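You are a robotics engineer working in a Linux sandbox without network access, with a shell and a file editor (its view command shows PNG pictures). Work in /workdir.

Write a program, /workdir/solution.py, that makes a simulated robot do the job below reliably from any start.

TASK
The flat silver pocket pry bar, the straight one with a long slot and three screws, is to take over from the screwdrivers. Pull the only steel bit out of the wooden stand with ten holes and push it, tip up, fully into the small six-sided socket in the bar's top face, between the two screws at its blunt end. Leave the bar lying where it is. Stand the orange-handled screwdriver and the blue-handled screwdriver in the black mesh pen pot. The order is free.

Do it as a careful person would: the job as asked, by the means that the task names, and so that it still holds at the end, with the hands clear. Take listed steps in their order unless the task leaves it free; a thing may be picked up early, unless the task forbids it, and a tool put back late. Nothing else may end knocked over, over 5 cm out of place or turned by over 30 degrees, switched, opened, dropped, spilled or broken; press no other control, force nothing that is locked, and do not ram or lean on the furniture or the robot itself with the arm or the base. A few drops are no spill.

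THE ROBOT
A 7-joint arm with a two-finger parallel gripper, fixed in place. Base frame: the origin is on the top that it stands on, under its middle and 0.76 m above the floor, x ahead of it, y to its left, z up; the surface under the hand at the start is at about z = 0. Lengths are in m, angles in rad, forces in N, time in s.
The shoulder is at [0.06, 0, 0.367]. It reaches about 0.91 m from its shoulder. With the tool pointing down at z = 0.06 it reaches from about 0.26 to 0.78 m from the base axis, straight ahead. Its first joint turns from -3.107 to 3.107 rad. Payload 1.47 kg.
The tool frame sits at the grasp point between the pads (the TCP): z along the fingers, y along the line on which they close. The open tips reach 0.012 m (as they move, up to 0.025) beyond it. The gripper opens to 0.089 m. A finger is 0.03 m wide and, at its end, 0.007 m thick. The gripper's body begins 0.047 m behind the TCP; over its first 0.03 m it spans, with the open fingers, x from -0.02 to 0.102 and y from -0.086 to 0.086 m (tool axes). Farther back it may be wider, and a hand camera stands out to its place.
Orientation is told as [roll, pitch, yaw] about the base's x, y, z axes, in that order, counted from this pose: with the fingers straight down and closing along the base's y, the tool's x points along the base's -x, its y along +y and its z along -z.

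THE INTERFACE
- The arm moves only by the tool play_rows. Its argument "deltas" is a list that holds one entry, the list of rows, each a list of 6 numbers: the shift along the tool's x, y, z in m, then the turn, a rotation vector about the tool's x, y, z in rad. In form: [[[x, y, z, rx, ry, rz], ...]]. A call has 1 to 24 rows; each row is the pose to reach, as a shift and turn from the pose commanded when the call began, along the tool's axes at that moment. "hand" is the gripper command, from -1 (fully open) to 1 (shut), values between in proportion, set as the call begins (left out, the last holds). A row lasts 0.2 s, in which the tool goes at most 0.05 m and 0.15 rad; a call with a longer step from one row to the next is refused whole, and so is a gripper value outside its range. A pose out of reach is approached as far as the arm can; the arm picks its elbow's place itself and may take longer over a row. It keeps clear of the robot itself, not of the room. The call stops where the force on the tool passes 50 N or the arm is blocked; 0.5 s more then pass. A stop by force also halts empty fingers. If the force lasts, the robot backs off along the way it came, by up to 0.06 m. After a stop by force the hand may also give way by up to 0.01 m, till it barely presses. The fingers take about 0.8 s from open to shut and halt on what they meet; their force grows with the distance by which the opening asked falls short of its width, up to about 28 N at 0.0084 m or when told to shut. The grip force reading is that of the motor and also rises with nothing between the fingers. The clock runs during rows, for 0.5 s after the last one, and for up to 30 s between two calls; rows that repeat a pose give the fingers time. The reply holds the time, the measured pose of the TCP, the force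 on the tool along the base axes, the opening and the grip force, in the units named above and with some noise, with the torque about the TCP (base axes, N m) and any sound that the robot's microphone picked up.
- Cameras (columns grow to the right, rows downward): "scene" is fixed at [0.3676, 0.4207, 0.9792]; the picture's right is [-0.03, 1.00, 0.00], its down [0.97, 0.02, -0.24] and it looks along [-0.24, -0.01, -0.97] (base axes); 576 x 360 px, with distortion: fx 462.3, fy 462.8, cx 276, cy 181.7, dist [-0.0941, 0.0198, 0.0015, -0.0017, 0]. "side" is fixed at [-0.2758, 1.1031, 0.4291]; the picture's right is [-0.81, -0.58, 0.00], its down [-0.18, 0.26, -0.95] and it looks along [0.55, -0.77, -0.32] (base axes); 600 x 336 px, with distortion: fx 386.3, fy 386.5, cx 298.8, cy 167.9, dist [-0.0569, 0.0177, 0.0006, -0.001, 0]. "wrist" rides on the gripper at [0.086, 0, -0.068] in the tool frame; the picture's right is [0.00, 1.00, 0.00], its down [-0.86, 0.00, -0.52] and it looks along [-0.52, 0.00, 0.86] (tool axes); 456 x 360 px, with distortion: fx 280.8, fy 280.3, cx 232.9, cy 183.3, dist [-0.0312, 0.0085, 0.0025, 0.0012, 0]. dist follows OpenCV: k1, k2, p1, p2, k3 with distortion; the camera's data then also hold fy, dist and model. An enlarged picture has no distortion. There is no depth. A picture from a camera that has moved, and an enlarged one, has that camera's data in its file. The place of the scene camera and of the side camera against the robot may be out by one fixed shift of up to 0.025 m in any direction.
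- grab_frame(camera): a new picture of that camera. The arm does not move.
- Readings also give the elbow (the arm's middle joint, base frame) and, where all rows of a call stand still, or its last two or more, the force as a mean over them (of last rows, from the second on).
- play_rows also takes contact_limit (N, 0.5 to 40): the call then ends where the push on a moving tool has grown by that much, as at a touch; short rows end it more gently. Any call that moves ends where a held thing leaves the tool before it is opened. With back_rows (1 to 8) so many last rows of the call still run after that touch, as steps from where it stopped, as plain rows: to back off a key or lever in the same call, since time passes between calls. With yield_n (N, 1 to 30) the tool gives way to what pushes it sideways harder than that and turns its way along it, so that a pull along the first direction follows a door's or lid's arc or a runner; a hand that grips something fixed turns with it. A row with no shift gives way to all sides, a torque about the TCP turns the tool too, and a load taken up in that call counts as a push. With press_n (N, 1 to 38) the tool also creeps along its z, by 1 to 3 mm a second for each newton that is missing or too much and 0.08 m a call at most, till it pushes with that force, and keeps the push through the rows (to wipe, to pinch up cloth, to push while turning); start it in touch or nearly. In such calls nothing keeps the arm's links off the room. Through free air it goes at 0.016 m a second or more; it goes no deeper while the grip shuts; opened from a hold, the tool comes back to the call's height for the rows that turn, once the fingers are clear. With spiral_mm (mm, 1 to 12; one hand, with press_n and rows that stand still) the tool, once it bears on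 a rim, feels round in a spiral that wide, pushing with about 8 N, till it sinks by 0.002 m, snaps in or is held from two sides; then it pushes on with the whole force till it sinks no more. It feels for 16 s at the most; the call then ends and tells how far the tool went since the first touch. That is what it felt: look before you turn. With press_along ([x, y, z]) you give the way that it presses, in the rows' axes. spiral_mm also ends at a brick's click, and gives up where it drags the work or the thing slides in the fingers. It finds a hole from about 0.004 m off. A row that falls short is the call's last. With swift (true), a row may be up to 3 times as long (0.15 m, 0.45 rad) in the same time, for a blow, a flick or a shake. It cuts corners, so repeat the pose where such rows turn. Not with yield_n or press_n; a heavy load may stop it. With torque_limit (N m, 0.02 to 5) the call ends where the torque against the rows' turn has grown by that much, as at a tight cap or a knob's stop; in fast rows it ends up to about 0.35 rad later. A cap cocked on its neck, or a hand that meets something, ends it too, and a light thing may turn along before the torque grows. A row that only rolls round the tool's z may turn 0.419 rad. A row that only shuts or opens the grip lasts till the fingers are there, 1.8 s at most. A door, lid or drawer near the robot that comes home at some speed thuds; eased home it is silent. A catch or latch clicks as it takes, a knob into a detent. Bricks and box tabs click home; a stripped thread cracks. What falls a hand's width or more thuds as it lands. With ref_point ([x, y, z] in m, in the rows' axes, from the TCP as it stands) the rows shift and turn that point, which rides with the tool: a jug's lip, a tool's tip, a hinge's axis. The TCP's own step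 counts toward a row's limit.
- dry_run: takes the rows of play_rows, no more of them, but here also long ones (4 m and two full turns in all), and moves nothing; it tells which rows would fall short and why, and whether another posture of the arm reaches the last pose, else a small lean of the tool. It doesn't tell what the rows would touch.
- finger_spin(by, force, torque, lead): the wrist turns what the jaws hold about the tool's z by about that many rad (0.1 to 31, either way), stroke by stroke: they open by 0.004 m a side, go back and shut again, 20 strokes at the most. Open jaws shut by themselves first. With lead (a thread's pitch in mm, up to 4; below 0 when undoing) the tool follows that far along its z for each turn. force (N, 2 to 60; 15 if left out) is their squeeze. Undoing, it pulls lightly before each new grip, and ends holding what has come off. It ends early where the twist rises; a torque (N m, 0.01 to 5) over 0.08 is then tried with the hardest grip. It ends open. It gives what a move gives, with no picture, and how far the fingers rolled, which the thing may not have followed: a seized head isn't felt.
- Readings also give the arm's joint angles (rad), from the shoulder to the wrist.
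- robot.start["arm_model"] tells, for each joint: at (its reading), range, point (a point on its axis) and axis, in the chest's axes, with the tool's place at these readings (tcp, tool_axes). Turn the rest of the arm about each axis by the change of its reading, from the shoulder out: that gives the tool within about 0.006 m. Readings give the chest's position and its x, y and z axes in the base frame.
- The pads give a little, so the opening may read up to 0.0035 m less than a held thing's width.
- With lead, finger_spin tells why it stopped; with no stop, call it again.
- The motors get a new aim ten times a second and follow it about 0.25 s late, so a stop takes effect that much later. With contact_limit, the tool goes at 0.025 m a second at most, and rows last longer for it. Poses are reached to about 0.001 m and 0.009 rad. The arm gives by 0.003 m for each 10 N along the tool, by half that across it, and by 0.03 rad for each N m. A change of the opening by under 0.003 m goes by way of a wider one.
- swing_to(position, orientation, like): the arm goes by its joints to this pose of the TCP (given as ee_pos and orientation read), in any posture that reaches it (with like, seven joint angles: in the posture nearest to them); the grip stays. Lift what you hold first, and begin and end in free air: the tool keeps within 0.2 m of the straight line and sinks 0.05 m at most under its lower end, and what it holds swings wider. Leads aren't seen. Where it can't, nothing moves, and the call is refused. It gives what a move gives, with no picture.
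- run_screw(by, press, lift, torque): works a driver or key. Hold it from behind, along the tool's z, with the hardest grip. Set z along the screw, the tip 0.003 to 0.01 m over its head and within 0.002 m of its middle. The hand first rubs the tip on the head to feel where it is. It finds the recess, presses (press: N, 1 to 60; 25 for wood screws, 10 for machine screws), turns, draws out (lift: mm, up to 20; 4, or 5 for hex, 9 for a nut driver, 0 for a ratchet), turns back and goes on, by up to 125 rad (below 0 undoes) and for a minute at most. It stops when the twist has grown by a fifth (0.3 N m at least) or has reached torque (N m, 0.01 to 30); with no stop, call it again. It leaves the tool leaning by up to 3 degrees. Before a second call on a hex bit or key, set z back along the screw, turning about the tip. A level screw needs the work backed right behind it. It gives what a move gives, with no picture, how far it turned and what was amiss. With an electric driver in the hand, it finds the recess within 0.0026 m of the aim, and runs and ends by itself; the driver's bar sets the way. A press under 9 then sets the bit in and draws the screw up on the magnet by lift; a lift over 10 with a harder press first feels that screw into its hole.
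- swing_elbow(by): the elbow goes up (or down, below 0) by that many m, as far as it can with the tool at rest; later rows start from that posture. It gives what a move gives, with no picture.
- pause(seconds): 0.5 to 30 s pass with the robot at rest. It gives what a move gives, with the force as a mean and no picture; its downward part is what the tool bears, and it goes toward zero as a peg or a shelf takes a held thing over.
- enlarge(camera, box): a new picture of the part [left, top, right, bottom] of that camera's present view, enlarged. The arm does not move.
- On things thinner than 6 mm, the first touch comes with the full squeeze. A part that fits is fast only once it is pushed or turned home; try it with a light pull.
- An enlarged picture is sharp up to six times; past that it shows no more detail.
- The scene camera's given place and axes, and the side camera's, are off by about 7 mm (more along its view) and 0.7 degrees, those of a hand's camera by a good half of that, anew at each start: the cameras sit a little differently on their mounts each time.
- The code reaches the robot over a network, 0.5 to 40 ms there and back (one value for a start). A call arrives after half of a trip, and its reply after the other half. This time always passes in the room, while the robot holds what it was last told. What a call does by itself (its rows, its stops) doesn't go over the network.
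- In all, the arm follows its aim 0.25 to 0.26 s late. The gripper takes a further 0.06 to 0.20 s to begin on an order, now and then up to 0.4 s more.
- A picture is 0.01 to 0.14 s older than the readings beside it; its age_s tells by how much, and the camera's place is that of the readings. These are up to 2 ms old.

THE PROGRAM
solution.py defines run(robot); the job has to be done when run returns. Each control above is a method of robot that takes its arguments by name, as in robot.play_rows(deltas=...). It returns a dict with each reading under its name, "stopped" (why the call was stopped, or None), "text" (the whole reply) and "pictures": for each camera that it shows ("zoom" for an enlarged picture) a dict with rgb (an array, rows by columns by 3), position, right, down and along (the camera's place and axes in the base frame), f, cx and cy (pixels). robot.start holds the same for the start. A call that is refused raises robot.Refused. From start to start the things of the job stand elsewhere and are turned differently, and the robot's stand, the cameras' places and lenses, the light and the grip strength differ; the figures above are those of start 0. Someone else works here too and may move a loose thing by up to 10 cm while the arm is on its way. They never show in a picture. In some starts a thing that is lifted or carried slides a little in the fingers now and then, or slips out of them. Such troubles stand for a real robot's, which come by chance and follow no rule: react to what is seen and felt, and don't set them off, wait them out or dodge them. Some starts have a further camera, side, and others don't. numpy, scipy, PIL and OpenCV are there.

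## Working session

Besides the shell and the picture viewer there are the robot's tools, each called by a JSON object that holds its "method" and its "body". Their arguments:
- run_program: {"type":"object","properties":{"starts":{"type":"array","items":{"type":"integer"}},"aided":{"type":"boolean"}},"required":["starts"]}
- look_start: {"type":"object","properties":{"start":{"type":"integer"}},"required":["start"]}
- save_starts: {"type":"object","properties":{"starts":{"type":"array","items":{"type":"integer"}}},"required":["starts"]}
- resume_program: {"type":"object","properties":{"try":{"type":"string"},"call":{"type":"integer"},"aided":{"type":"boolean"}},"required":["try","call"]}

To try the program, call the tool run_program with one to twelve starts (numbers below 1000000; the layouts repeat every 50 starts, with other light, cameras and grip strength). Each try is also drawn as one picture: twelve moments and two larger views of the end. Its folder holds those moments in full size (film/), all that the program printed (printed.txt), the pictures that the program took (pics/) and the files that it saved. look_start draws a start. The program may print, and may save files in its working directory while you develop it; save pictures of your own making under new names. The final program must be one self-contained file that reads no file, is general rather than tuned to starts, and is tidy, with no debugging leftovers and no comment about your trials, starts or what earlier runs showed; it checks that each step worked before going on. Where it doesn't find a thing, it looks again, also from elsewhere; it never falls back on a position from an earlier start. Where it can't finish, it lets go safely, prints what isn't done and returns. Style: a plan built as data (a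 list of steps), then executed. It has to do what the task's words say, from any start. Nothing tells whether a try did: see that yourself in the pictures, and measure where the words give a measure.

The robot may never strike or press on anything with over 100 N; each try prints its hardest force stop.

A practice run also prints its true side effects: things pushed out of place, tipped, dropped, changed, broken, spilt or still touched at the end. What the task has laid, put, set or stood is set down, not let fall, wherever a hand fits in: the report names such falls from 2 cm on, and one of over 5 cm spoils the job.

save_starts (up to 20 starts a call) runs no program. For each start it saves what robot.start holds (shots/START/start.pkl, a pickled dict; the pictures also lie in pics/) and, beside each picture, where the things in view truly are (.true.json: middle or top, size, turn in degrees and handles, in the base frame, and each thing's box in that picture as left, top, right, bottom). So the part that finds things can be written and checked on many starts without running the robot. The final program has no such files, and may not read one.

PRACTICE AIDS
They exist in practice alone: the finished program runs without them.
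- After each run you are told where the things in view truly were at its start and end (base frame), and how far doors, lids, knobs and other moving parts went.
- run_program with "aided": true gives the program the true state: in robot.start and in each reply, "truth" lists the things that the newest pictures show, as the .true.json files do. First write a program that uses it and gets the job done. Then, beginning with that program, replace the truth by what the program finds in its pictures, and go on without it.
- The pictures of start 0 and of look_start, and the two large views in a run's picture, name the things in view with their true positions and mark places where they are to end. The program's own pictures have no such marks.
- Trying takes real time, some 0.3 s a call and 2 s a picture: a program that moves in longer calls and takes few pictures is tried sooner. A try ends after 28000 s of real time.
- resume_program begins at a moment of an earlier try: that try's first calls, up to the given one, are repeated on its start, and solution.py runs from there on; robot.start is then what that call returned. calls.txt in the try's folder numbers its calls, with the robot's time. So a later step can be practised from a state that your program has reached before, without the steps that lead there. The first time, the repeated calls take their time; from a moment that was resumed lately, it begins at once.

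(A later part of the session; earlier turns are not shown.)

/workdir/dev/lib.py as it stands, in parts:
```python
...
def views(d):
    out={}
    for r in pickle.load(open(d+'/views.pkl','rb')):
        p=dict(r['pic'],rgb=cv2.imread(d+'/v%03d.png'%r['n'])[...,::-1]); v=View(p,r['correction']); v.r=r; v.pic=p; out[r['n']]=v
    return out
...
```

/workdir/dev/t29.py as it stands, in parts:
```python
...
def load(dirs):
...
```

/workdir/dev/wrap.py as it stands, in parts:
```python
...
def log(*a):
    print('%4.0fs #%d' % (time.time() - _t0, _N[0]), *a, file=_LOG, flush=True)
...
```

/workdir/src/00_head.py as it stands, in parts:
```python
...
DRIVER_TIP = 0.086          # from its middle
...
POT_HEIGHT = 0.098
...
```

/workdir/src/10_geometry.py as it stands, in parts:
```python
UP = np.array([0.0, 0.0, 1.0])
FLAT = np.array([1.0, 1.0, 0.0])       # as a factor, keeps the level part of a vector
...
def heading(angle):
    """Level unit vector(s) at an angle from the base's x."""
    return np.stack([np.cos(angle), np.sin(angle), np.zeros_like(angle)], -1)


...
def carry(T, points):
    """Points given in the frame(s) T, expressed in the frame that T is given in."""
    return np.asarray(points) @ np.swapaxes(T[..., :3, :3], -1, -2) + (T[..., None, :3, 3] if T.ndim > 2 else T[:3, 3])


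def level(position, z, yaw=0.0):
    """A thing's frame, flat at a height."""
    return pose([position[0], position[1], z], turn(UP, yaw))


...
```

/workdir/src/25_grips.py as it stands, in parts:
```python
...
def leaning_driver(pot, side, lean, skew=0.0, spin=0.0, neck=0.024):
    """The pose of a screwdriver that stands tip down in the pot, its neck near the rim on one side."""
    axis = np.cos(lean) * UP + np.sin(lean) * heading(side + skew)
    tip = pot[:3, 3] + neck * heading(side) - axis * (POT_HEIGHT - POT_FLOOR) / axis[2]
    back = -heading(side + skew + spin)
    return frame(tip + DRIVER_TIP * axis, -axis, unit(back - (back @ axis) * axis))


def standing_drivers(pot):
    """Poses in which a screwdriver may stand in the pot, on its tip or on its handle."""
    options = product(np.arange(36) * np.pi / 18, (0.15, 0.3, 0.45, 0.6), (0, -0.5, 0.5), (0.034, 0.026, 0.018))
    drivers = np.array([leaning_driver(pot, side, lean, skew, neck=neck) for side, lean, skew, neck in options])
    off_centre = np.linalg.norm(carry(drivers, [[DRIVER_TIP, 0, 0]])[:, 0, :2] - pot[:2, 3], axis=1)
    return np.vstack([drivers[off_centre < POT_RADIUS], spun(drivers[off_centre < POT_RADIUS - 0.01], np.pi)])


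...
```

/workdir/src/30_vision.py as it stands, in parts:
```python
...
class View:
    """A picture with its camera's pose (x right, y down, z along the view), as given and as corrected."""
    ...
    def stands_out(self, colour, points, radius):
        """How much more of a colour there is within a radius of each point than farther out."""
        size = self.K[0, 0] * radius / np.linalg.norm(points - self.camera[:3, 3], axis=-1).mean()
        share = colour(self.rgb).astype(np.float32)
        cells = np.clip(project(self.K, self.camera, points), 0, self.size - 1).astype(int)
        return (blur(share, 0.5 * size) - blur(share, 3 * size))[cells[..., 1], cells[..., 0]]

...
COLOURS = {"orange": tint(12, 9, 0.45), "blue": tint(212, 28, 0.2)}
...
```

{"method": "run_program", "body": {"starts": [50,51,54,55,56,58,59,61,63,64,65,67]}}

```text
start 50: the program ran to its end; ended at 316 s after 232 calls; force stops 0; side effects: none; picture: runs/039_start50/film.png
truly, at the start (base frame, m): size fifteen star bit middle [0.081, 0.4, 0.023], turned 0.0 degrees; pry bar side socket top [0.217, 0.603, 0.003], turned -92.0 degrees; cross screwdriver middle [0.149, 0.638, 0.011], turned 81.0 degrees; pen pot middle [0.306, 0.411, 0.049], turned 83.0 degrees; flat screwdriver middle [0.318, 0.696, 0.011], turned 60.0 degrees; bit stand middle [0.094, 0.4, 0.01], turned -90.0 degrees; cross bit middle [0.214, 0.526, 0.006], turned -92.0 degrees; pocket pry bar middle [0.215, 0.55, 0.004], turned -92.0 degrees; pry bar cover plate middle [0.216, 0.562, 0.008], turned -92.0 degrees; flat bit middle [0.216, 0.561, 0.006], turned -92.0 degrees
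truly, at the end (base frame, m): size fifteen star bit middle [0.217, 0.603, 0.015], turned -22.0 degrees; pry bar side socket top [0.217, 0.603, 0.003], turned -93.0 degrees; cross screwdriver middle [0.319, 0.41, 0.077], turned 147.0 degrees; pen pot middle [0.309, 0.412, 0.049], turned 81.0 degrees; flat screwdriver middle [0.299, 0.417, 0.078], turned -37.0 degrees; tip-end screw middle [0.212, 0.502, 0.007], turned -93.0 degrees; cross bit middle [0.213, 0.527, 0.006], turned -93.0 degrees; wristwatch middle [0.484, 0.41, 0.005], turned -93.0 degrees; pocket pry bar middle [0.214, 0.551, 0.004], turned -93.0 degrees; pry bar cover plate middle [0.215, 0.563, 0.008], turned -93.0 degrees; flat bit middle [0.215, 0.562, 0.006], turned -93.0 degrees; bit stand middle [0.093, 0.4, 0.01], turned -90.0 degrees; notch screw middle [0.217, 0.587, 0.007], turned -93.0 degrees; threadlocker cap middle [0.535, 0.22, 0.067], turned -80.0 degrees; torch middle [0.574, 0.42, 0.022], turned -86.0 degrees; threadlocker stick middle [0.535, 0.22, 0.034], turned -80.0 degrees
real 420s, 76 pictures

start 51: the program ran to its end; ended at 329 s after 227 calls; force stops 0; side effects: none; picture: runs/039_start51/film.png
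truly, at the start (base frame, m): size fifteen star bit middle [0.203, 0.35, 0.023], turned 0.0 degrees; pry bar side socket top [0.338, 0.553, 0.003], turned -92.0 degrees; cross screwdriver middle [0.172, 0.51, 0.011], turned 168.0 degrees; pen pot middle [0.387, 0.319, 0.049], turned -141.0 degrees; flat screwdriver middle [0.456, 0.481, 0.011], turned 78.0 degrees; bit stand middle [0.216, 0.35, 0.01], turned -90.0 degrees
truly, at the end (base frame, m): size fifteen star bit middle [0.338, 0.552, 0.015], turned -18.0 degrees; pry bar side socket top [0.338, 0.552, 0.003], turned -89.0 degrees; cross screwdriver middle [0.39, 0.309, 0.077], turned 126.0 degrees; pen pot middle [0.387, 0.319, 0.049], turned -141.0 degrees; flat screwdriver middle [0.383, 0.329, 0.078], turned -55.0 degrees; threadlocker cap middle [0.535, 0.17, 0.067], turned -80.0 degrees; threadlocker stick middle [0.535, 0.17, 0.034], turned -80.0 degrees; tip-end screw middle [0.34, 0.451, 0.007], turned -89.0 degrees; cross bit middle [0.34, 0.476, 0.006], turned -89.0 degrees; bit stand middle [0.216, 0.35, 0.01], turned -90.0 degrees; pocket pry bar middle [0.339, 0.5, 0.004], turned -89.0 degrees; wristwatch middle [0.606, 0.36, 0.005], turned -93.0 degrees; flat bit middle [0.339, 0.511, 0.006], turned -89.0 degrees; pry bar cover plate middle [0.339, 0.512, 0.008], turned -89.0 degrees; notch screw middle [0.34, 0.536, 0.007], turned -89.0 degrees; torch middle [0.696, 0.37, 0.022], turned -86.0 degrees
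real 402s, 64 pictures

start 54: the program ran to its end; ended at 425 s after 305 calls; force stops 0; side effects: none; picture: runs/039_start54/film.png
truly, at the start (base frame, m): pry bar side socket top [0.247, 0.603, 0.003], turned -92.0 degrees; cross screwdriver middle [0.194, 0.427, 0.011], turned -92.0 degrees; pen pot middle [0.383, 0.457, 0.049], turned 44.0 degrees; flat screwdriver middle [0.386, 0.681, 0.011], turned -89.0 degrees; threadlocker cap middle [0.535, 0.22, 0.067], turned -80.0 degrees; tin lid middle [0.42, -0.05, 0.057], turned -90.0 degrees; threadlocker stick middle [0.535, 0.22, 0.034], turned -80.0 degrees; lever-lid tin middle [0.42, -0.05, 0.029], turned -90.0 degrees; magnetic bit handle middle [0.244, 0.065, 0.011], turned 1.0 degrees; crown cap middle [0.55, -0.18, 0.164], turned -105.0 degrees; screw test block middle [0.23, -0.05, 0.01], turned -84.0 degrees; tumbler middle [0.59, -0.05, 0.046], turned -90.0 degrees
truly, at the end (base frame, m): size fifteen star bit middle [0.247, 0.602, 0.015], turned -23.0 degrees; pry bar side socket top [0.247, 0.602, 0.003], turned -92.0 degrees; cross screwdriver middle [0.395, 0.456, 0.077], turned 146.0 degrees; pen pot middle [0.385, 0.458, 0.049], turned 42.0 degrees; flat screwdriver middle [0.374, 0.462, 0.079], turned -33.0 degrees; wristwatch middle [0.514, 0.41, 0.005], turned -93.0 degrees; tip-end screw middle [0.243, 0.501, 0.007], turned -92.0 degrees; cross bit middle [0.244, 0.526, 0.006], turned -92.0 degrees; torch middle [0.604, 0.42, 0.022], turned -86.0 degrees; pocket pry bar middle [0.245, 0.55, 0.004], turned -92.0 degrees; pry bar cover plate middle [0.246, 0.562, 0.008], turned -92.0 degrees; flat bit middle [0.245, 0.561, 0.006], turned -92.0 degrees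; bunch of keys middle [0.534, 0.59, 0.003], turned -60.0 degrees; threadlocker cap middle [0.535, 0.22, 0.067], turned -80.0 degrees; notch screw middle [0.247, 0.586, 0.007], turned -92.0 degrees; threadlocker stick middle [0.535, 0.22, 0.034], turned -80.0 degrees
stand the blue screwdriver in the pot: the fingers did not get the blue
real 511s, 97 pictures

start 55: the program ran to its end; ended at 377 s after 271 calls; force stops 0; side effects: none; picture: runs/039_start55/film.png
truly, at the start (base frame, m): size fifteen star bit middle [0.454, 0.55, 0.023], turned 180.0 degrees; pry bar side socket top [0.318, 0.347, 0.003], turned 88.0 degrees; cross screwdriver middle [0.301, 0.179, 0.011], turned 7.0 degrees; pen pot middle [0.206, 0.647, 0.049], turned 67.0 degrees; flat screwdriver middle [0.236, 0.325, 0.011], turned -117.0 degrees; bunch of keys middle [0.031, 0.36, 0.003], turned 120.0 degrees; pry bar cover plate middle [0.319, 0.388, 0.008], turned 88.0 degrees; flat bit middle [0.319, 0.389, 0.006], turned 88.0 degrees; pocket pry bar middle [0.32, 0.4, 0.004], turned 88.0 degrees; wallet middle [0.001, 0.23, 0.009], turned 97.0 degrees; cross bit middle [0.321, 0.424, 0.006], turned 88.0 degrees; coin middle [-0.054, 0.385, 0.001], turned 90.0 degrees; coin middle [-0.064, 0.345, 0.001], turned 90.0 degrees; wristwatch middle [0.051, 0.54, 0.005], turned 87.0 degrees; torch middle [-0.039, 0.53, 0.022], turned 94.0 degrees
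truly, at the end (base frame, m): size fifteen star bit middle [0.32, 0.347, 0.015], turned 165.0 degrees; pry bar side socket top [0.32, 0.347, 0.003], turned 88.0 degrees; cross screwdriver middle [0.184, 0.658, 0.077], turned -41.0 degrees; pen pot middle [0.192, 0.652, 0.049], turned 65.0 degrees; flat screwdriver middle [0.187, 0.637, 0.079], turned 27.0 degrees; wristwatch middle [0.051, 0.54, 0.005], turned 87.0 degrees; threadlocker cap middle [-0.085, 0.73, 0.067], turned 100.0 degrees; magnetic bit handle middle [0.206, 0.885, 0.011], turned -179.0 degrees; torch middle [-0.039, 0.53, 0.022], turned 94.0 degrees; threadlocker stick middle [-0.085, 0.73, 0.034], turned 100.0 degrees; bit stand middle [0.44, 0.55, 0.01], turned 90.0 degrees; pocket pry bar middle [0.321, 0.4, 0.004], turned 88.0 degrees; pry bar cover plate middle [0.321, 0.388, 0.008], turned 88.0 degrees; tin lid middle [0.03, 1.0, 0.057], turned 90.0 degrees; screw test block middle [0.22, 1.0, 0.01], turned 96.0 degrees; bunch of keys middle [0.031, 0.36, 0.003], turned 120.0 degrees
truly, parts that move: calliper slide slides from 0 (shut) to 100 (open) mm: -0 at the start, -0 to -0 on the way, -0 at the end; kitchen scale tare button slides from 0 (shut) to 2 (open) mm: -0 at the start, -0 to -0 on the way, -0 at the end
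stand the blue screwdriver in the pot: the blue slipped out of the fingers
real 454s, 77 pictures

start 56: the program ran to its end; ended at 329 s after 230 calls; force stops 0; side effects: none; picture: runs/039_start56/film.png
truly, at the start (base frame, m): size fifteen star bit middle [0.44, 0.219, 0.023], turned -45.0 degrees; pry bar side socket top [0.68, 0.266, 0.003], turned -137.0 degrees; cross screwdriver middle [0.583, 0.368, 0.011], turned 119.0 degrees; pen pot middle [0.366, 0.052, 0.049], turned 58.0 degrees; flat screwdriver middle [0.699, 0.139, 0.011], turned -3.0 degrees; threadlocker cap middle [0.534, -0.223, 0.067], turned -125.0 degrees; threadlocker stick middle [0.534, -0.223, 0.034], turned -125.0 degrees; magnetic bit handle middle [0.219, -0.127, 0.011], turned -44.0 degrees; tin lid middle [0.262, -0.332, 0.057], turned -135.0 degrees; wristwatch middle [0.733, -0.059, 0.005], turned -138.0 degrees; bit stand middle [0.45, 0.209, 0.01], turned -135.0 degrees
truly, at the end (base frame, m): pry bar side socket top [0.68, 0.266, 0.003], turned -137.0 degrees; cross screwdriver middle [0.365, 0.042, 0.077], turned 64.0 degrees; pen pot middle [0.366, 0.052, 0.049], turned 58.0 degrees; flat screwdriver middle [0.365, 0.063, 0.079], turned -94.0 degrees; bit stand middle [0.448, 0.21, 0.01], turned -135.0 degrees; magnetic bit handle middle [0.219, -0.127, 0.011], turned -44.0 degrees; threadlocker cap middle [0.534, -0.223, 0.067], turned -125.0 degrees; cross bit middle [0.624, 0.214, 0.006], turned -137.0 degrees; threadlocker stick middle [0.534, -0.223, 0.034], turned -125.0 degrees; pocket pry bar middle [0.641, 0.23, 0.004], turned -137.0 degrees; flat bit middle [0.649, 0.238, 0.006], turned -137.0 degrees; pry bar cover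 plate middle [0.65, 0.238, 0.008], turned -137.0 degrees
real 406s, 65 pictures

start 58: the program ran to its end; ended at 406 s after 272 calls; force stops 0; side effects: none; picture: runs/039_start58/film.png
truly, at the start (base frame, m): size fifteen star bit middle [0.023, 0.35, 0.023], turned 0.0 degrees; pry bar side socket top [0.159, 0.553, 0.003], turned -92.0 degrees; cross screwdriver middle [0.199, 0.66, 0.011], turned 146.0 degrees; pen pot middle [0.244, 0.256, 0.049], turned -81.0 degrees; flat screwdriver middle [0.294, 0.452, 0.011], turned -128.0 degrees; threadlocker cap middle [0.535, 0.17, 0.067], turned -80.0 degrees; threadlocker stick middle [0.535, 0.17, 0.034], turned -80.0 degrees; torch middle [0.516, 0.37, 0.022], turned -86.0 degrees; wristwatch middle [0.426, 0.36, 0.005], turned -93.0 degrees; tin lid middle [0.42, -0.1, 0.057], turned -90.0 degrees
truly, at the end (base frame, m): size fifteen star bit middle [0.159, 0.552, 0.015], turned -17.0 degrees; pry bar side socket top [0.159, 0.552, 0.003], turned -90.0 degrees; cross screwdriver middle [0.252, 0.246, 0.077], turned 121.0 degrees; pen pot middle [0.248, 0.254, 0.049], turned -83.0 degrees; flat screwdriver middle [0.235, 0.258, 0.079], turned -48.0 degrees; wristwatch middle [0.426, 0.36, 0.005], turned -93.0 degrees; tip-end screw middle [0.159, 0.451, 0.007], turned -90.0 degrees; threadlocker cap middle [0.535, 0.17, 0.067], turned -80.0 degrees; cross bit middle [0.159, 0.476, 0.006], turned -90.0 degrees; bit stand middle [0.036, 0.35, 0.01], turned -90.0 degrees; torch middle [0.516, 0.37, 0.022], turned -86.0 degrees; magnetic bit handle middle [0.244, 0.015, 0.011], turned 1.0 degrees; pocket pry bar middle [0.159, 0.5, 0.004], turned -90.0 degrees; threadlocker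 stick middle [0.535, 0.17, 0.034], turned -80.0 degrees; flat bit middle [0.159, 0.511, 0.006], turned -90.0 degrees; pry bar cover plate middle [0.159, 0.512, 0.008], turned -90.0 degrees
stand the orange screwdriver in the pot: the orange slipped out of the fingers
real 465s, 74 pictures

start 59: the program ran to its end; ended at 438 s after 308 calls; force stops 0; side effects: none; picture: runs/039_start59/film.png
truly, at the start (base frame, m): size fifteen star bit middle [0.234, 0.261, 0.023], turned -45.0 degrees; pry bar side socket top [0.473, 0.308, 0.003], turned -137.0 degrees; cross screwdriver middle [0.636, 0.386, 0.011], turned -149.0 degrees; pen pot middle [0.409, 0.108, 0.049], turned -120.0 degrees; flat screwdriver middle [0.495, 0.233, 0.011], turned 42.0 degrees; threadlocker cap middle [0.499, -0.258, 0.067], turned -125.0 degrees; threadlocker stick middle [0.499, -0.258, 0.034], turned -125.0 degrees; torch middle [0.597, -0.073, 0.022], turned -131.0 degrees; wristwatch middle [0.526, -0.017, 0.005], turned -138.0 degrees; magnetic bit handle middle [0.183, -0.162, 0.011], turned -44.0 degrees; tin lid middle [0.226, -0.368, 0.057], turned -135.0 degrees; coin middle [0.71, 0.019, 0.001], turned -135.0 degrees; bunch of keys middle [0.667, 0.096, 0.003], turned -105.0 degrees
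truly, at the end (base frame, m): size fifteen star bit middle [0.473, 0.309, 0.015], turned -65.0 degrees; pry bar side socket top [0.473, 0.309, 0.003], turned -136.0 degrees; cross screwdriver middle [0.404, 0.115, 0.077], turned -33.0 degrees; pen pot middle [0.409, 0.106, 0.049], turned -119.0 degrees; flat screwdriver middle [0.411, 0.095, 0.078], turned 121.0 degrees; tip-end screw middle [0.399, 0.239, 0.007], turned -136.0 degrees; wristwatch middle [0.526, -0.017, 0.005], turned -138.0 degrees; cross bit middle [0.417, 0.256, 0.006], turned -136.0 degrees; pocket pry bar middle [0.435, 0.272, 0.004], turned -136.0 degrees; pry bar cover plate middle [0.443, 0.281, 0.008], turned -136.0 degrees; flat bit middle [0.443, 0.28, 0.006], turned -136.0 degrees; torch middle [0.597, -0.073, 0.022], turned -131.0 degrees; bit stand middle [0.244, 0.252, 0.01], turned -135.0 degrees; bunch of keys middle [0.667, 0.096, 0.003], turned -105.0 degrees; coin middle [0.71, 0.019, 0.001], turned -135.0 degrees; threadlocker cap middle [0.499, -0.258, 0.067], turned -125.0 degrees
stand the orange screwdriver in the pot: the way is not free
stand the blue screwdriver in the pot: the blue slipped out of the fingers
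real 487s, 83 pictures

start 61: the program ran to its end; ended at 744 s after 500 calls; force stops 0; side effects: none; picture: runs/039_start61/film.png
truly, at the start (base frame, m): pry bar side socket top [0.143, 0.653, 0.003], turned -92.0 degrees; cross screwdriver middle [0.144, 0.764, 0.011], turned 170.0 degrees; pen pot middle [0.145, 0.31, 0.049], turned 101.0 degrees; flat screwdriver middle [0.3, 0.651, 0.011], turned -137.0 degrees; bit stand middle [0.021, 0.45, 0.01], turned -90.0 degrees; cross bit middle [0.14, 0.576, 0.006], turned -92.0 degrees
truly, at the end (base frame, m): pry bar side socket top [0.144, 0.653, 0.003], turned -98.0 degrees; cross screwdriver middle [0.151, 0.302, 0.077], turned 114.0 degrees; pen pot middle [0.145, 0.31, 0.049], turned 101.0 degrees; flat screwdriver middle [0.133, 0.314, 0.079], turned -38.0 degrees; bit stand middle [0.021, 0.45, 0.01], turned -90.0 degrees; magnetic bit handle middle [0.244, 0.115, 0.011], turned 1.0 degrees; cross bit middle [0.133, 0.577, 0.006], turned -98.0 degrees; pocket pry bar middle [0.137, 0.6, 0.004], turned -98.0 degrees; flat bit middle [0.138, 0.611, 0.006], turned -98.0 degrees; wristwatch middle [0.411, 0.46, 0.005], turned -93.0 degrees; pry bar cover plate middle [0.138, 0.612, 0.008], turned -98.0 degrees; screw test block middle [0.23, 0.0, 0.01], turned -84.0 degrees; threadlocker cap middle [0.535, 0.27, 0.067], turned -80.0 degrees
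seat the bit in the pry bar's socket: a swing was stopped: the held thing left the tool; the commanded pose is now the measured one
seat the bit in the pry bar's socket: the upright bit slipped out of the fingers
stand the blue screwdriver in the pot: the blue slipped out of the fingers
real 785s, 137 pictures

start 63: the program ran to its end; ended at 350 s after 230 calls; force stops 0; side effects: none; picture: runs/039_start63/film.png
truly, at the start (base frame, m): pry bar side socket top [0.217, 0.603, 0.003], turned -92.0 degrees; cross screwdriver middle [0.119, 0.698, 0.011], turned 150.0 degrees; pen pot middle [0.221, 0.27, 0.049], turned 142.0 degrees; flat screwdriver middle [0.355, 0.501, 0.011], turned -107.0 degrees
truly, at the end (base frame, m): pry bar side socket top [0.217, 0.603, 0.003], turned -92.0 degrees; cross screwdriver middle [0.226, 0.262, 0.077], turned 120.0 degrees; pen pot middle [0.22, 0.27, 0.049], turned 143.0 degrees; flat screwdriver middle [0.209, 0.278, 0.079], turned 5.0 degrees; bit stand middle [0.095, 0.4, 0.01], turned -90.0 degrees; magnetic bit handle middle [0.244, 0.065, 0.011], turned 1.0 degrees; threadlocker cap middle [0.535, 0.22, 0.067], turned -80.0 degrees; pocket pry bar middle [0.215, 0.55, 0.004], turned -92.0 degrees; wristwatch middle [0.485, 0.41, 0.005], turned -93.0 degrees; threadlocker stick middle [0.535, 0.22, 0.034], turned -80.0 degrees; pry bar cover plate middle [0.215, 0.562, 0.008], turned -92.0 degrees; screw test block middle [0.23, -0.05, 0.01], turned -84.0 degrees
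truly, parts that move: calliper slide slides from 0 (shut) to 100 (open) mm: -0 at the start, -0 to -0 on the way, -0 at the end
real 420s, 64 pictures

start 64: the program ran to its end; ended at 320 s after 212 calls; force stops 0; side effects: none; picture: runs/039_start64/film.png
truly, at the start (base frame, m): pry bar side socket top [0.511, 0.341, 0.003], turned -137.0 degrees; cross screwdriver middle [0.622, 0.321, 0.011], turned -53.0 degrees; pen pot middle [0.324, 0.1, 0.049], turned -12.0 degrees; flat screwdriver middle [0.545, 0.165, 0.011], turned -111.0 degrees; pry bar cover plate middle [0.481, 0.314, 0.008], turned -137.0 degrees; cross bit middle [0.455, 0.289, 0.006], turned -137.0 degrees; flat bit middle [0.48, 0.313, 0.006], turned -137.0 degrees; pocket pry bar middle [0.472, 0.305, 0.004], turned -137.0 degrees; bit stand middle [0.281, 0.284, 0.01], turned -135.0 degrees
truly, at the end (base frame, m): size fifteen star bit middle [0.511, 0.342, 0.015], turned -65.0 degrees; pry bar side socket top [0.511, 0.342, 0.003], turned -137.0 degrees; cross screwdriver middle [0.321, 0.091, 0.077], turned 53.0 degrees; pen pot middle [0.324, 0.1, 0.049], turned -12.0 degrees; flat screwdriver middle [0.32, 0.111, 0.079], turned -89.0 degrees; bit stand middle [0.281, 0.284, 0.01], turned -135.0 degrees; magnetic bit handle middle [0.218, -0.127, 0.011], turned -44.0 degrees; cross bit middle [0.455, 0.29, 0.006], turned -137.0 degrees; wristwatch middle [0.564, 0.016, 0.005], turned -138.0 degrees; pocket pry bar middle [0.472, 0.306, 0.004], turned -137.0 degrees; flat bit middle [0.48, 0.313, 0.006], turned -137.0 degrees; pry bar cover plate middle [0.481, 0.314, 0.008], turned -137.0 degrees; torch middle [0.635, -0.041, 0.022], turned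 -131.0 degrees; threadlocker cap middle [0.534, -0.223, 0.067], turned -125.0 degrees
truly, parts that move: calliper slide slides from 0 (shut) to 100 (open) mm: -0 at the start, -0 to -0 on the way, -0 at the end
real 380s, 62 pictures

start 65: the program ran to its end; ended at 303 s after 209 calls; force stops 0; side effects: none; picture: runs/039_start65/film.png
truly, at the start (base frame, m): size fifteen star bit middle [0.293, 0.273, 0.023], turned -45.0 degrees; pry bar side socket top [0.532, 0.32, 0.003], turned -137.0 degrees; cross screwdriver middle [0.496, 0.424, 0.011], turned -45.0 degrees; pen pot middle [0.445, 0.087, 0.049], turned -21.0 degrees; flat screwdriver middle [0.662, 0.332, 0.011], turned 102.0 degrees; threadlocker cap middle [0.534, -0.223, 0.067], turned -125.0 degrees; threadlocker stick middle [0.534, -0.223, 0.034], turned -125.0 degrees; magnetic bit handle middle [0.219, -0.127, 0.011], turned -44.0 degrees
truly, at the end (base frame, m): size fifteen star bit middle [0.533, 0.321, 0.015], turned -62.0 degrees; pry bar side socket top [0.533, 0.321, 0.003], turned -132.0 degrees; cross screwdriver middle [0.443, 0.1, 0.077], turned -52.0 degrees; pen pot middle [0.446, 0.09, 0.049], turned -18.0 degrees; flat screwdriver middle [0.451, 0.08, 0.078], turned 127.0 degrees; wristwatch middle [0.585, -0.005, 0.005], turned -138.0 degrees; tip-end screw middle [0.465, 0.245, 0.007], turned -132.0 degrees; cross bit middle [0.482, 0.264, 0.006], turned -132.0 degrees; torch middle [0.656, -0.061, 0.022], turned -131.0 degrees; pocket pry bar middle [0.498, 0.282, 0.004], turned -132.0 degrees; flat bit middle [0.505, 0.29, 0.006], turned -132.0 degrees; pry bar cover plate middle [0.506, 0.291, 0.008], turned -132.0 degrees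; threadlocker cap middle [0.534, -0.223, 0.067], turned -125.0 degrees; bit stand middle [0.302, 0.264, 0.01], turned -135.0 degrees; bunch of keys middle [0.726, 0.108, 0.003], turned -105.0 degrees; threadlocker stick middle [0.534, -0.223, 0.034], turned -125.0 degrees
truly, parts that move: calliper slide slides from 0 (shut) to 100 (open) mm: -0 at the start, -0 to -0 on the way, -0 at the end
real 377s, 62 pictures

start 67: the program ran to its end; ended at 358 s after 256 calls; force stops 0; side effects: none; picture: runs/039_start67/film.png
truly, at the start (base frame, m): size fifteen star bit middle [-0.011, 0.4, 0.023], turned 0.0 degrees; pry bar side socket top [0.124, 0.603, 0.003], turned -92.0 degrees; cross screwdriver middle [0.108, 0.709, 0.011], turned 138.0 degrees; pen pot middle [0.273, 0.389, 0.049], turned -176.0 degrees; flat screwdriver middle [0.242, 0.585, 0.011], turned -164.0 degrees; cross bit middle [0.121, 0.526, 0.006], turned -92.0 degrees; pry bar cover plate middle [0.123, 0.562, 0.008], turned -92.0 degrees; flat bit middle [0.123, 0.561, 0.006], turned -92.0 degrees; pocket pry bar middle [0.122, 0.55, 0.004], turned -92.0 degrees; socket-end screw middle [0.124, 0.611, 0.007], turned -92.0 degrees; bit stand middle [0.002, 0.4, 0.01], turned -90.0 degrees; wristwatch middle [0.392, 0.41, 0.005], turned -93.0 degrees
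truly, at the end (base frame, m): size fifteen star bit middle [0.124, 0.603, 0.015], turned -17.0 degrees; pry bar side socket top [0.124, 0.603, 0.003], turned -89.0 degrees; cross screwdriver middle [0.276, 0.378, 0.077], turned 121.0 degrees; pen pot middle [0.273, 0.388, 0.049], turned -176.0 degrees; flat screwdriver middle [0.262, 0.394, 0.079], turned -3.0 degrees; wristwatch middle [0.392, 0.41, 0.005], turned -93.0 degrees; torch middle [0.482, 0.42, 0.022], turned -86.0 degrees; cross bit middle [0.125, 0.527, 0.006], turned -89.0 degrees; threadlocker cap middle [0.535, 0.22, 0.067], turned -80.0 degrees; bunch of keys middle [0.412, 0.59, 0.003], turned -60.0 degrees; pocket pry bar middle [0.125, 0.55, 0.004], turned -89.0 degrees; pry bar cover plate middle [0.125, 0.562, 0.008], turned -89.0 degrees; flat bit middle [0.125, 0.561, 0.006], turned -89.0 degrees; threadlocker stick middle [0.535, 0.22, 0.034], turned -80.0 degrees; coin middle [0.497, 0.565, 0.001], turned -90.0 degrees; bit stand middle [0.002, 0.4, 0.01], turned -90.0 degrees
truly, parts that move: calliper slide slides from 0 (shut) to 100 (open) mm: -0 at the start, -0 to -0 on the way, -0 at the end
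stand the orange screwdriver in the pot: the orange is not where it was
real 466s, 80 pictures
```

```bash
cd /workdir; cat > dev/s.py <<'EOF'
import sys,glob,re
for d in sorted(glob.glob('runs/'+sys.argv[1]+'*')):
    t=open(d+'/log.txt').read()
    seat=re.findall(r'RES seated (\S+) \[(\S+), (\S+),',t)[-1:]
    print(d[5:],'seat',*(seat[0] if seat else ()),'| pull',*re.findall(r'RES pull (\S+)',t),'| touches',len(re.findall('RES touch',t)),'| floor',*re.findall(r'RES floor \[\S+ \S+ (\S+)\]',t),'| cal',*re.findall(r'RES calibration .*\] (.*)',t),'| pot',*['%s/%s'%m for m in re.findall(r'in pot \w+ \[ ?(\S+) +(\S+?) *\]',t)[-2:]],'ERROR'*('RES ERROR' in t),'REFUSED'*('REFUSED' in t))
EOF
python dev/s.py 039; grep -B22 -A6 'not free' runs/039_start59/log.txt | cut -c1-170; grep -E 'S pot|S RIM|RES (floor|pot way)|SNAG' runs/039_start55/log.txt | grep -v 'r=0.04\|r=0.44' | cut -c1-120
```

```text
039_start50 seat 0.75 -0.1 0.0 | pull 1.17 | touches 1 | floor -1.9 -0.2 | cal 4 36 0.4 | pot 0.5/0.62 0.33/0.71  
039_start51 seat 0.77 -0.1 0.0 | pull 1.32 | touches 1 | floor -0.5 -0.2 | cal 4 37 0.4 | pot 0.53/0.76 0.68/0.48  
039_start54 seat 0.74 -0.2 0.1 | pull 4.45 | touches 1 | floor -1.7 -0.2 | cal 4 36 0.6 | pot 0.53/0.67 0.71/0.51  
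039_start55 seat 0.76 -0.1 0.0 | pull 0.88 | touches 1 | floor -0.2 14.4 | cal 4 37 0.4 | pot 0.7/0.69 0.66/0.7  
039_start56 seat 0.77 -0.2 -0.0 | pull 1.62 | touches 1 | floor 0.1 -1.1 | cal 4 36 0.5 | pot 0.69/0.34 0.55/0.59  
039_start58 seat 0.72 -0.1 0.0 | pull 1.48 | touches 1 | floor 0.4 0.5 | cal 4 37 0.4 | pot 0.69/0.46 0.64/0.54  
039_start59 seat 0.80 -0.2 0.0 | pull 2.21 | touches 1 | floor 0.2 0.8 | cal 4 36 0.4 | pot 0.66/0.49 0.59/0.48  
039_start61 seat 0.73 -0.1 0.0 | pull 1.17 | touches 1 | floor -0.6 1.4 | cal 4 37 0.3 | pot 0.72/0.43 0.59/0.63  REFUSED
039_start63 seat 0.74 -0.1 0.1 | pull 3.42 | touches 1 | floor -2.2 -0.5 | cal 4 38 0.4 | pot 0.48/0.68 0.54/0.7  
039_start64 seat 0.71 -0.1 0.0 | pull 0.80 | touches 1 | floor -0.2 -0.4 | cal 4 39 0.4 | pot 0.57/0.53 0.7/0.46  
039_start65 seat 0.77 -0.2 -0.0 | pull 1.39 | touches 1 | floor -1.4 -0.8 | cal 4 37 0.4 | pot 0.75/0.45 0.65/0.54  
039_start67 seat 0.81 -0.1 0.1 | pull 2.09 | touches 1 | floor -0.4 -0.7 | cal 4 37 0.5 | pot 0.64/0.71 0.69/0.53  
 230s #27 S STAR wrist 27 r=0.005 p=0.00012 | 0.79 [473.2, 307.9, 27.8] 14.2
 230s #27 RES seated 0.79 [-0.2, 0.1, 0.0] None
 232s #27    swing_to {} t=140.7 [438.1, 95.3, 305.0] w=29.8 F [-0.5, -0.4, -0.3] 
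 232s #27    pause {} t=141.7 [438.2, 95.7, 304.6] w=29.8 F [-0.01, -0.05, 0.06] 
 235s #28 S bar wrist 28 r=0.04 p=0.0015 | 0.66 [434.2, 269.5, 9.5] 43.6
 235s #28 S pot wrist 28 r=0.04 p=0.0015 | 0.66 [409.2, 106.0, 98.0] 0.0
 236s #29 S pot wrist 29 r=0.018 p=0.001 | 0.61 [409.0, 106.6, 98.0] 0.0
 237s #29 S blue wrist 28 r=0.04 p=0.0015 | 0.45 [494.2, 231.0, 11.5] 41.4
 237s #29    swing_to {} t=143.7 [575.5, 218.1, 269.3] w=29.8 F [0.7, 0.8, 0.5] 
 238s #29    swing_to {} t=145.0 [649.4, 351.4, 187.3] w=29.8 F [0.9, 0.0, -0.3] 
 239s #29    pause {} t=146.0 [649.5, 351.4, 187.7] w=29.8 F [-0.11, 0.04, 0.28] 
 240s #30 S orange wrist 30 r=0.04 p=0.0015 | 0.74 [637.1, 386.0, 11.5] -149.3
 243s #31 S orange wrist 31 r=0.018 p=0.001 | 0.68 [637.1, 385.9, 11.5] -149.4
 244s #31    play_rows {'hand': 0.05617977528089879} t=148.1 [649.5, 351.4, 187.6] w=41.9 F [0.0, 0.09, 0.02] 
 245s #31    swing_to {} t=150.9 [663.1, 401.7, 87.4] w=41.9 F [0.3, 0.9, -0.9] 
 246s #31    play_rows {'contact_limit': 4.0} t=153.8 [677.1, 409.4, 30.6] w=41.9 F [0.2, 0.1, 0.2] 
 247s #31    play_rows {'hand': 1.0} t=155.3 [677.0, 409.3, 30.3] w=25.9 F [0.09, -0.08, 0.14] 
 248s #31    play_rows {} t=156.5 [676.9, 409.4, 30.3] w=25.9 F [0.1, -0.06, 0.08] 
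 249s #31    play_rows {} t=158.8 [676.3, 408.9, 74.2] w=25.9 F [0.6, -0.5, 0.2] 
 251s #31    swing_to {} t=163.0 [630.2, 336.3, 127.2] w=25.9 F [-0.6, -0.3, -0.4] 
 252s #31    swing_to {} t=163.8 [613.6, 325.1, 77.9] w=25.9 F [0.3, -0.3, 0.2] 
 253s #31    play_rows {'contact_limit': 4.0} t=165.5 [609.9, 324.3, 47.7] w=22.9 F [0.2, 0.2, 0.1] 
 253s #31 SNAG the way is not free
 254s #31    pause {} t=166.5 [609.8, 324.3, 47.4] w=22.9 F [0.08, 0.3, -0.9] 
 254s #31    play_rows {} t=167.8 [608.2, 324.0, 71.5] w=22.9 F [0.1, 0.3, -0.3] 
 255s #31    swing_to {} t=169.0 [612.3, 324.8, 75.4] w=22.9 F [0.1, -0.6, -1.2] 
 256s #31    play_rows {'contact_limit': 4.0} t=170.5 [611.9, 323.6, 49.8] w=22.9 F [0.1, 0.6, -0.6] 
 258s #31    play_rows {'contact_limit': 2.5} t=174.0 [612.4, 326.3, 38.4] w=22.9 F [-0.5, -0.6, 0.5] stopped in row 15: the force on the tool changed by as much as was a
 258s #31 RES set down orange [0.6, 1.3, 8.1] [-0.5, -0.6, 0.5] [0.05, -0.03, -0.02]
  64s #4 S pot scene 4 r=0.018 p=0.001 | 0.48 [185.0, 665.6, 98.0] 0.0
 232s #29 S pot wrist 29 r=0.018 p=0.001 | 0.63 [205.0, 644.9, 98.0] 0.0
 273s #35 S RIM wrist 35 r=0.006 p=0.0007 | 0.52 [208.4, 645.1, 98.0] 0.0
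 273s #35 RES pot way [-0.57  0.33 -0.75] [] 0.15
 280s #35 RES floor [0.4, -0.3, -0.2] elev 49
 287s #37 S pot wrist 37 r=0.018 p=0.001 | 0.52 [204.5, 645.5, 98.0] 0.0
 300s #41 S pot wrist 41 r=0.018 p=0.001 | 0.49 [205.0, 645.0, 98.0] 0.0
 305s #43 S pot wrist 43 r=0.018 p=0.001 | 0.54 [204.4, 645.2, 98.0] 0.0
 329s #47 SNAG the blue slipped out of the fingers
 337s #49 S pot wrist 49 r=0.018 p=0.001 | 0.50 [204.6, 644.9, 98.0] 0.0
 352s #53 S pot wrist 53 r=0.018 p=0.001 | 0.52 [204.7, 645.2, 98.0] 0.0
 358s #55 S pot wrist 55 r=0.018 p=0.001 | 0.53 [204.6, 645.2, 98.0] 0.0
 394s #61 S RIM wrist 61 r=0.006 p=0.0007 | 0.46 [202.9, 647.2, 98.0] 0.0
 394s #61 RES pot way [ 0.73  0.   -0.68] [array([ 0.23, -0.37, -0.9 ])] 0.30
 400s #61 RES floor [-0.0, 0.1, 14.4] elev 43
 403s #62 S RIM wrist 62 r=0.015 p=0.0007 | 0.25 [194.1, 655.5, 98.0] 0.0
 410s #64 S pot wrist 64 r=0.018 p=0.001 | 0.45 [191.2, 650.1, 98.0] 0.0
 434s #71 S pot wrist 71 r=0.018 p=0.001 | 0.43 [191.3, 649.8, 98.0] 0.0
 445s #75 S pot wrist 75 r=0.018 p=0.001 | 0.43 [191.5, 649.6, 98.0] 0.0
```

```bash
cd /workdir; cat > dev/t39.py <<'EOF'
import sys,glob,pickle,numpy as np
src=''.join(open(f).read() for f in sorted(glob.glob('src/[0-3]*.py')))
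exec(src)
N={'orange':'cross screwdriver','blue':'flat screwdriver'}
def settled(pot):
    return np.array([leaning_driver(pot,side,lean,skew,neck=neck) for side in np.arange(72)*np.pi/36 for lean,skew,neck in ((0.6,0,0.028),(0.57,0.3,0.029),(0.57,-0.3,0.029))])
rows=[]
for d in sorted(sum([glob.glob('runs/'+a+'*') for a in sys.argv[1:]],[])):
    V=[v for v in pickle.load(open(d+'/views.pkl','rb')) if v['caller']=='in_pot']
    for a,b in zip(V[::2],V[1::2]):
        pot=a['things']['pot']; T={t['name']:t for t in (a['truth'] or [])+(b['truth'] or [])}
        W=[View(dict(v['pic'],rgb=cv2.imread(d+'/v%03d.png'%v['n'])[...,::-1]),v['correction']) for v in (a,b)]
        for name in COLOURS:
            t=T.get(N[name])
            if not t or not 0.07<t['centre'][2]<0.095: continue
            out=[]
            lean=np.radians(90-abs(t['tilt'])) if 0 else np.arccos((t['centre'][2]-0.006)/0.086)
            ax=np.sin(lean)*heading(np.radians(t['yaw']))-np.cos(lean)*UP
            for D in standing_drivers(pot),settled(pot):
                H=carry(D,np.outer(np.linspace(-0.078,-0.022,8),[1,0,0]))
                s=np.array([w.stands_out(COLOURS[name],H,0.012).mean(1) for w in W]); i=s.sum(0).argmax()
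                e=[np.linalg.norm((carry(D[i],[x,0,0])-(t['centre']+x*ax)))*1000 for x in (-0.08,0,0.08)]
                out+= [s[:,i].min(),s[:,i].sum(),*e]
            rows.append(out+[name=='blue'])
            if len(rows)<14: print(d[5:],name,t['centre'],t['yaw'],t['tilt'],np.round((np.array(t['centre'][:2])-pot[:2,3])*1000),np.round(out,2))
R=np.array(rows); np.set_printoptions(precision=2,suppress=True,linewidth=150)
for k in 0,1: print(np.percentile(R[R[:,-1]==k],[0,10,50,90,100],axis=0))
EOF
python dev/t39.py 035 034
```

```text
034_start20 orange [0.436, 0.119, 0.077] -41.0 73 [-6.  7.] [ 0.43  1.12 20.72  8.27 26.66  0.4   0.82 12.74  8.76 23.01]
034_start20 orange [0.432, 0.116, 0.077] -41.0 73 [-10.   4.] [ 0.4   1.08 18.66  6.91 18.13  0.38  0.78 11.89  6.86 16.52]
034_start20 blue [0.447, 0.1, 0.079] 95.0 121 [  5. -12.] [ 0.62  1.38 15.35  4.85 12.59  0.55  1.16  8.04  3.01  9.66]
034_start20 orange [0.432, 0.116, 0.077] -41.0 73 [-9.  4.] [ 0.57  1.25 16.44  7.86 13.96  0.35  0.91  4.14  4.53  5.02]
034_start20 blue [0.447, 0.1, 0.079] 95.0 121 [  6. -12.] [ 0.66  1.4  14.68  5.02 12.14  0.49  1.11  5.74  4.2   7.42]
034_start20 orange [0.432, 0.116, 0.077] -41.0 73 [-9.  4.] [ 0.53  1.28 20.95  9.23 28.98  0.43  0.88  8.56  3.59 10.12]
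034_start20 blue [0.447, 0.1, 0.079] 95.0 121 [  6. -12.] [ 0.63  1.32 15.04  9.97 24.76  0.35  0.96 11.61  2.38 12.67]
034_start25 orange [0.231, 0.313, 0.078] 32.0 61 [-9. -6.] [ 0.52  1.19 16.78  7.27 20.66  0.27  0.73 12.9   4.05  6.71]
034_start25 orange [0.232, 0.31, 0.078] 34.0 60 [-7. -9.] [ 0.49  1.17 15.3   6.2  14.22  0.49  1.02  8.56  2.96  9.77]
034_start25 blue [0.251, 0.32, 0.079] 153.0 61 [12.  1.] [ 0.53  1.14 13.63  4.45 11.02  0.43  1.03  8.56  5.13 13.03]
034_start25 orange [0.232, 0.31, 0.078] 34.0 60 [-8. -9.] [ 0.52  1.16 15.8   6.5  13.93  0.3   0.76  8.18  4.64  1.13]
034_start25 blue [0.251, 0.32, 0.079] 153.0 61 [11.  1.] [ 0.54  1.08 13.96  5.24 16.24  0.15  0.63 16.89  3.8  17.99]
034_start25 orange [0.232, 0.31, 0.078] 34.0 60 [-8. -9.] [0.55 1.13 3.9  1.84 6.37 0.52 1.09 4.98 2.5  6.07]
[[ 0.35  1.02  0.56  0.73  1.42  0.13  0.68  2.52  2.19  1.13  0.  ]
 [ 0.43  1.08 15.36  6.09 10.8   0.28  0.78  3.69  2.96  3.82  0.  ]
 [ 0.52  1.16 18.79  7.39 20.6   0.4   0.89  7.32  4.47  6.38  0.  ]
 [ 0.6   1.3  21.89  9.92 30.77  0.52  1.09 11.51  6.41 15.29  0.  ]
 [ 0.67  1.39 25.1  12.34 34.01  0.57  1.16 12.95  8.76 23.01  0.  ]]
[[ 0.35  0.98  4.82  3.1   4.01  0.07  0.63  5.43  2.22  1.32  1.  ]
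 [ 0.46  1.08 12.41  4.53  6.    0.15  0.72  5.8   2.72  3.88  1.  ]
 [ 0.54  1.22 14.71  5.41 12.3   0.4   0.99  8.05  4.19 10.72  1.  ]
 [ 0.66  1.38 17.49  8.4  24.93  0.55  1.16 12.25  6.19 18.64  1.  ]
 [ 0.69  1.44 22.54 15.04 34.34  0.64  1.29 16.89  8.86 25.67  1.  ]]
```

```bash
cd /workdir; sed -i 's/for D in standing_drivers(pot),settled(pot):/for D,k in (standing_drivers(pot),8),(standing_drivers(pot),14):/; s/i=s.sum(0).argmax()/i=(s.sum(0)-k*np.abs(D[:,2,0])).argmax()/; s/len(rows)<14/len(rows)<0/' dev/t39.py; python dev/t39.py 035 034 037
```

```text
[[  0.06   0.58   0.56   0.64   1.42   0.06   0.58   0.56   0.64   1.42   0.  ]
 [  0.3    0.81   2.55   1.5    2.34   0.3    0.81   2.55   1.5    2.34   0.  ]
 [  0.44   0.99   6.5    2.78   5.87   0.44   0.99   6.5    2.78   5.87   0.  ]
 [  0.55   1.15 139.82  17.21 136.42   0.55   1.15 139.82  17.21 136.42   0.  ]
 [  0.57   1.21 142.69  40.18 169.84   0.57   1.21 142.69  40.18 169.84   0.  ]]
[[  0.1    0.69   2.6    1.03   1.35   0.1    0.69   2.6    1.03   1.35   1.  ]
 [  0.19   0.8    4.57   2.11   4.67   0.19   0.8    4.57   2.11   4.67   1.  ]
 [  0.45   1.05   7.62   3.84  11.47   0.45   1.05   7.62   3.84  11.47   1.  ]
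 [  0.6    1.26  13.82   7.46  21.58   0.6    1.26  13.82   7.46  21.58   1.  ]
 [  0.67   1.36 141.9   35.58 152.59   0.67   1.36 141.9   35.58 152.59   1.  ]]
```

```bash
cd /workdir; cat > dev/t40.py <<'EOF'
import sys,glob,pickle,numpy as np
exec(''.join(open(f).read() for f in sorted(glob.glob('src/[0-3]*.py'))))
pot=level([0,0],POT_HEIGHT); other=leaning_driver(pot,0.0,0.6,neck=0.028)
axis=np.outer(np.linspace(0,DRIVER_TIP,30),[1,0,0])
for k in 0.03,0.07:
  print('slope',k,' cols: lean/skew',[(l,s) for l,s in product((0.4,0.3,0.2),(0,-0.5,0.5))])
  for side in np.arange(1,7)*np.pi/6:
    row=[]
    for lean,skew in product((0.4,0.3,0.2),(0,-0.5,0.5)):
        d=leaning_driver(pot,side,lean,skew); rise=(POT_HEIGHT+0.02)*UP-k*d[:3,0]*FLAT
        sw=(carry(d,axis)+np.linspace(0,1,40)[:,None,None]*rise).reshape(-1,3)
        row.append(cdist(sw,carry(other,np.vstack([axis,-axis]))).min()*1000)
    print('%4.0f'%np.degrees(side),np.round(row).astype(int))
EOF
python dev/t40.py
```

```text
slope 0.03  cols: lean/skew [(0.4, 0), (0.4, -0.5), (0.4, 0.5), (0.3, 0), (0.3, -0.5), (0.3, 0.5), (0.2, 0), (0.2, -0.5), (0.2, 0.5)]
  30 [ 0 11  1  0 11  1  4 12  1]
  60 [ 0  2  1  0  7  1  7 12  6]
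  90 [ 0  1  1  0  2  4  8  9 10]
 120 [ 0  3  4  0  1  8  7  4 13]
 150 [ 0  7 11  0  3 11  4  1 12]
 180 [ 0 10 10  0  8  8  0  6  6]
slope 0.07  cols: lean/skew [(0.4, 0), (0.4, -0.5), (0.4, 0.5), (0.3, 0), (0.3, -0.5), (0.3, 0.5), (0.2, 0), (0.2, -0.5), (0.2, 0.5)]
  30 [ 1 11  0  3 12  1  7 12  3]
  60 [ 1  4  1  4 10  4 11 14 10]
  90 [ 1  1  4  4  4  9 11 12 14]
 120 [ 1  3  8  4  1 11  9  6 14]
 150 [ 1  7 11  2  3 12  5  1 12]
 180 [ 0 10 10  1  8  8  0  6  6]
```

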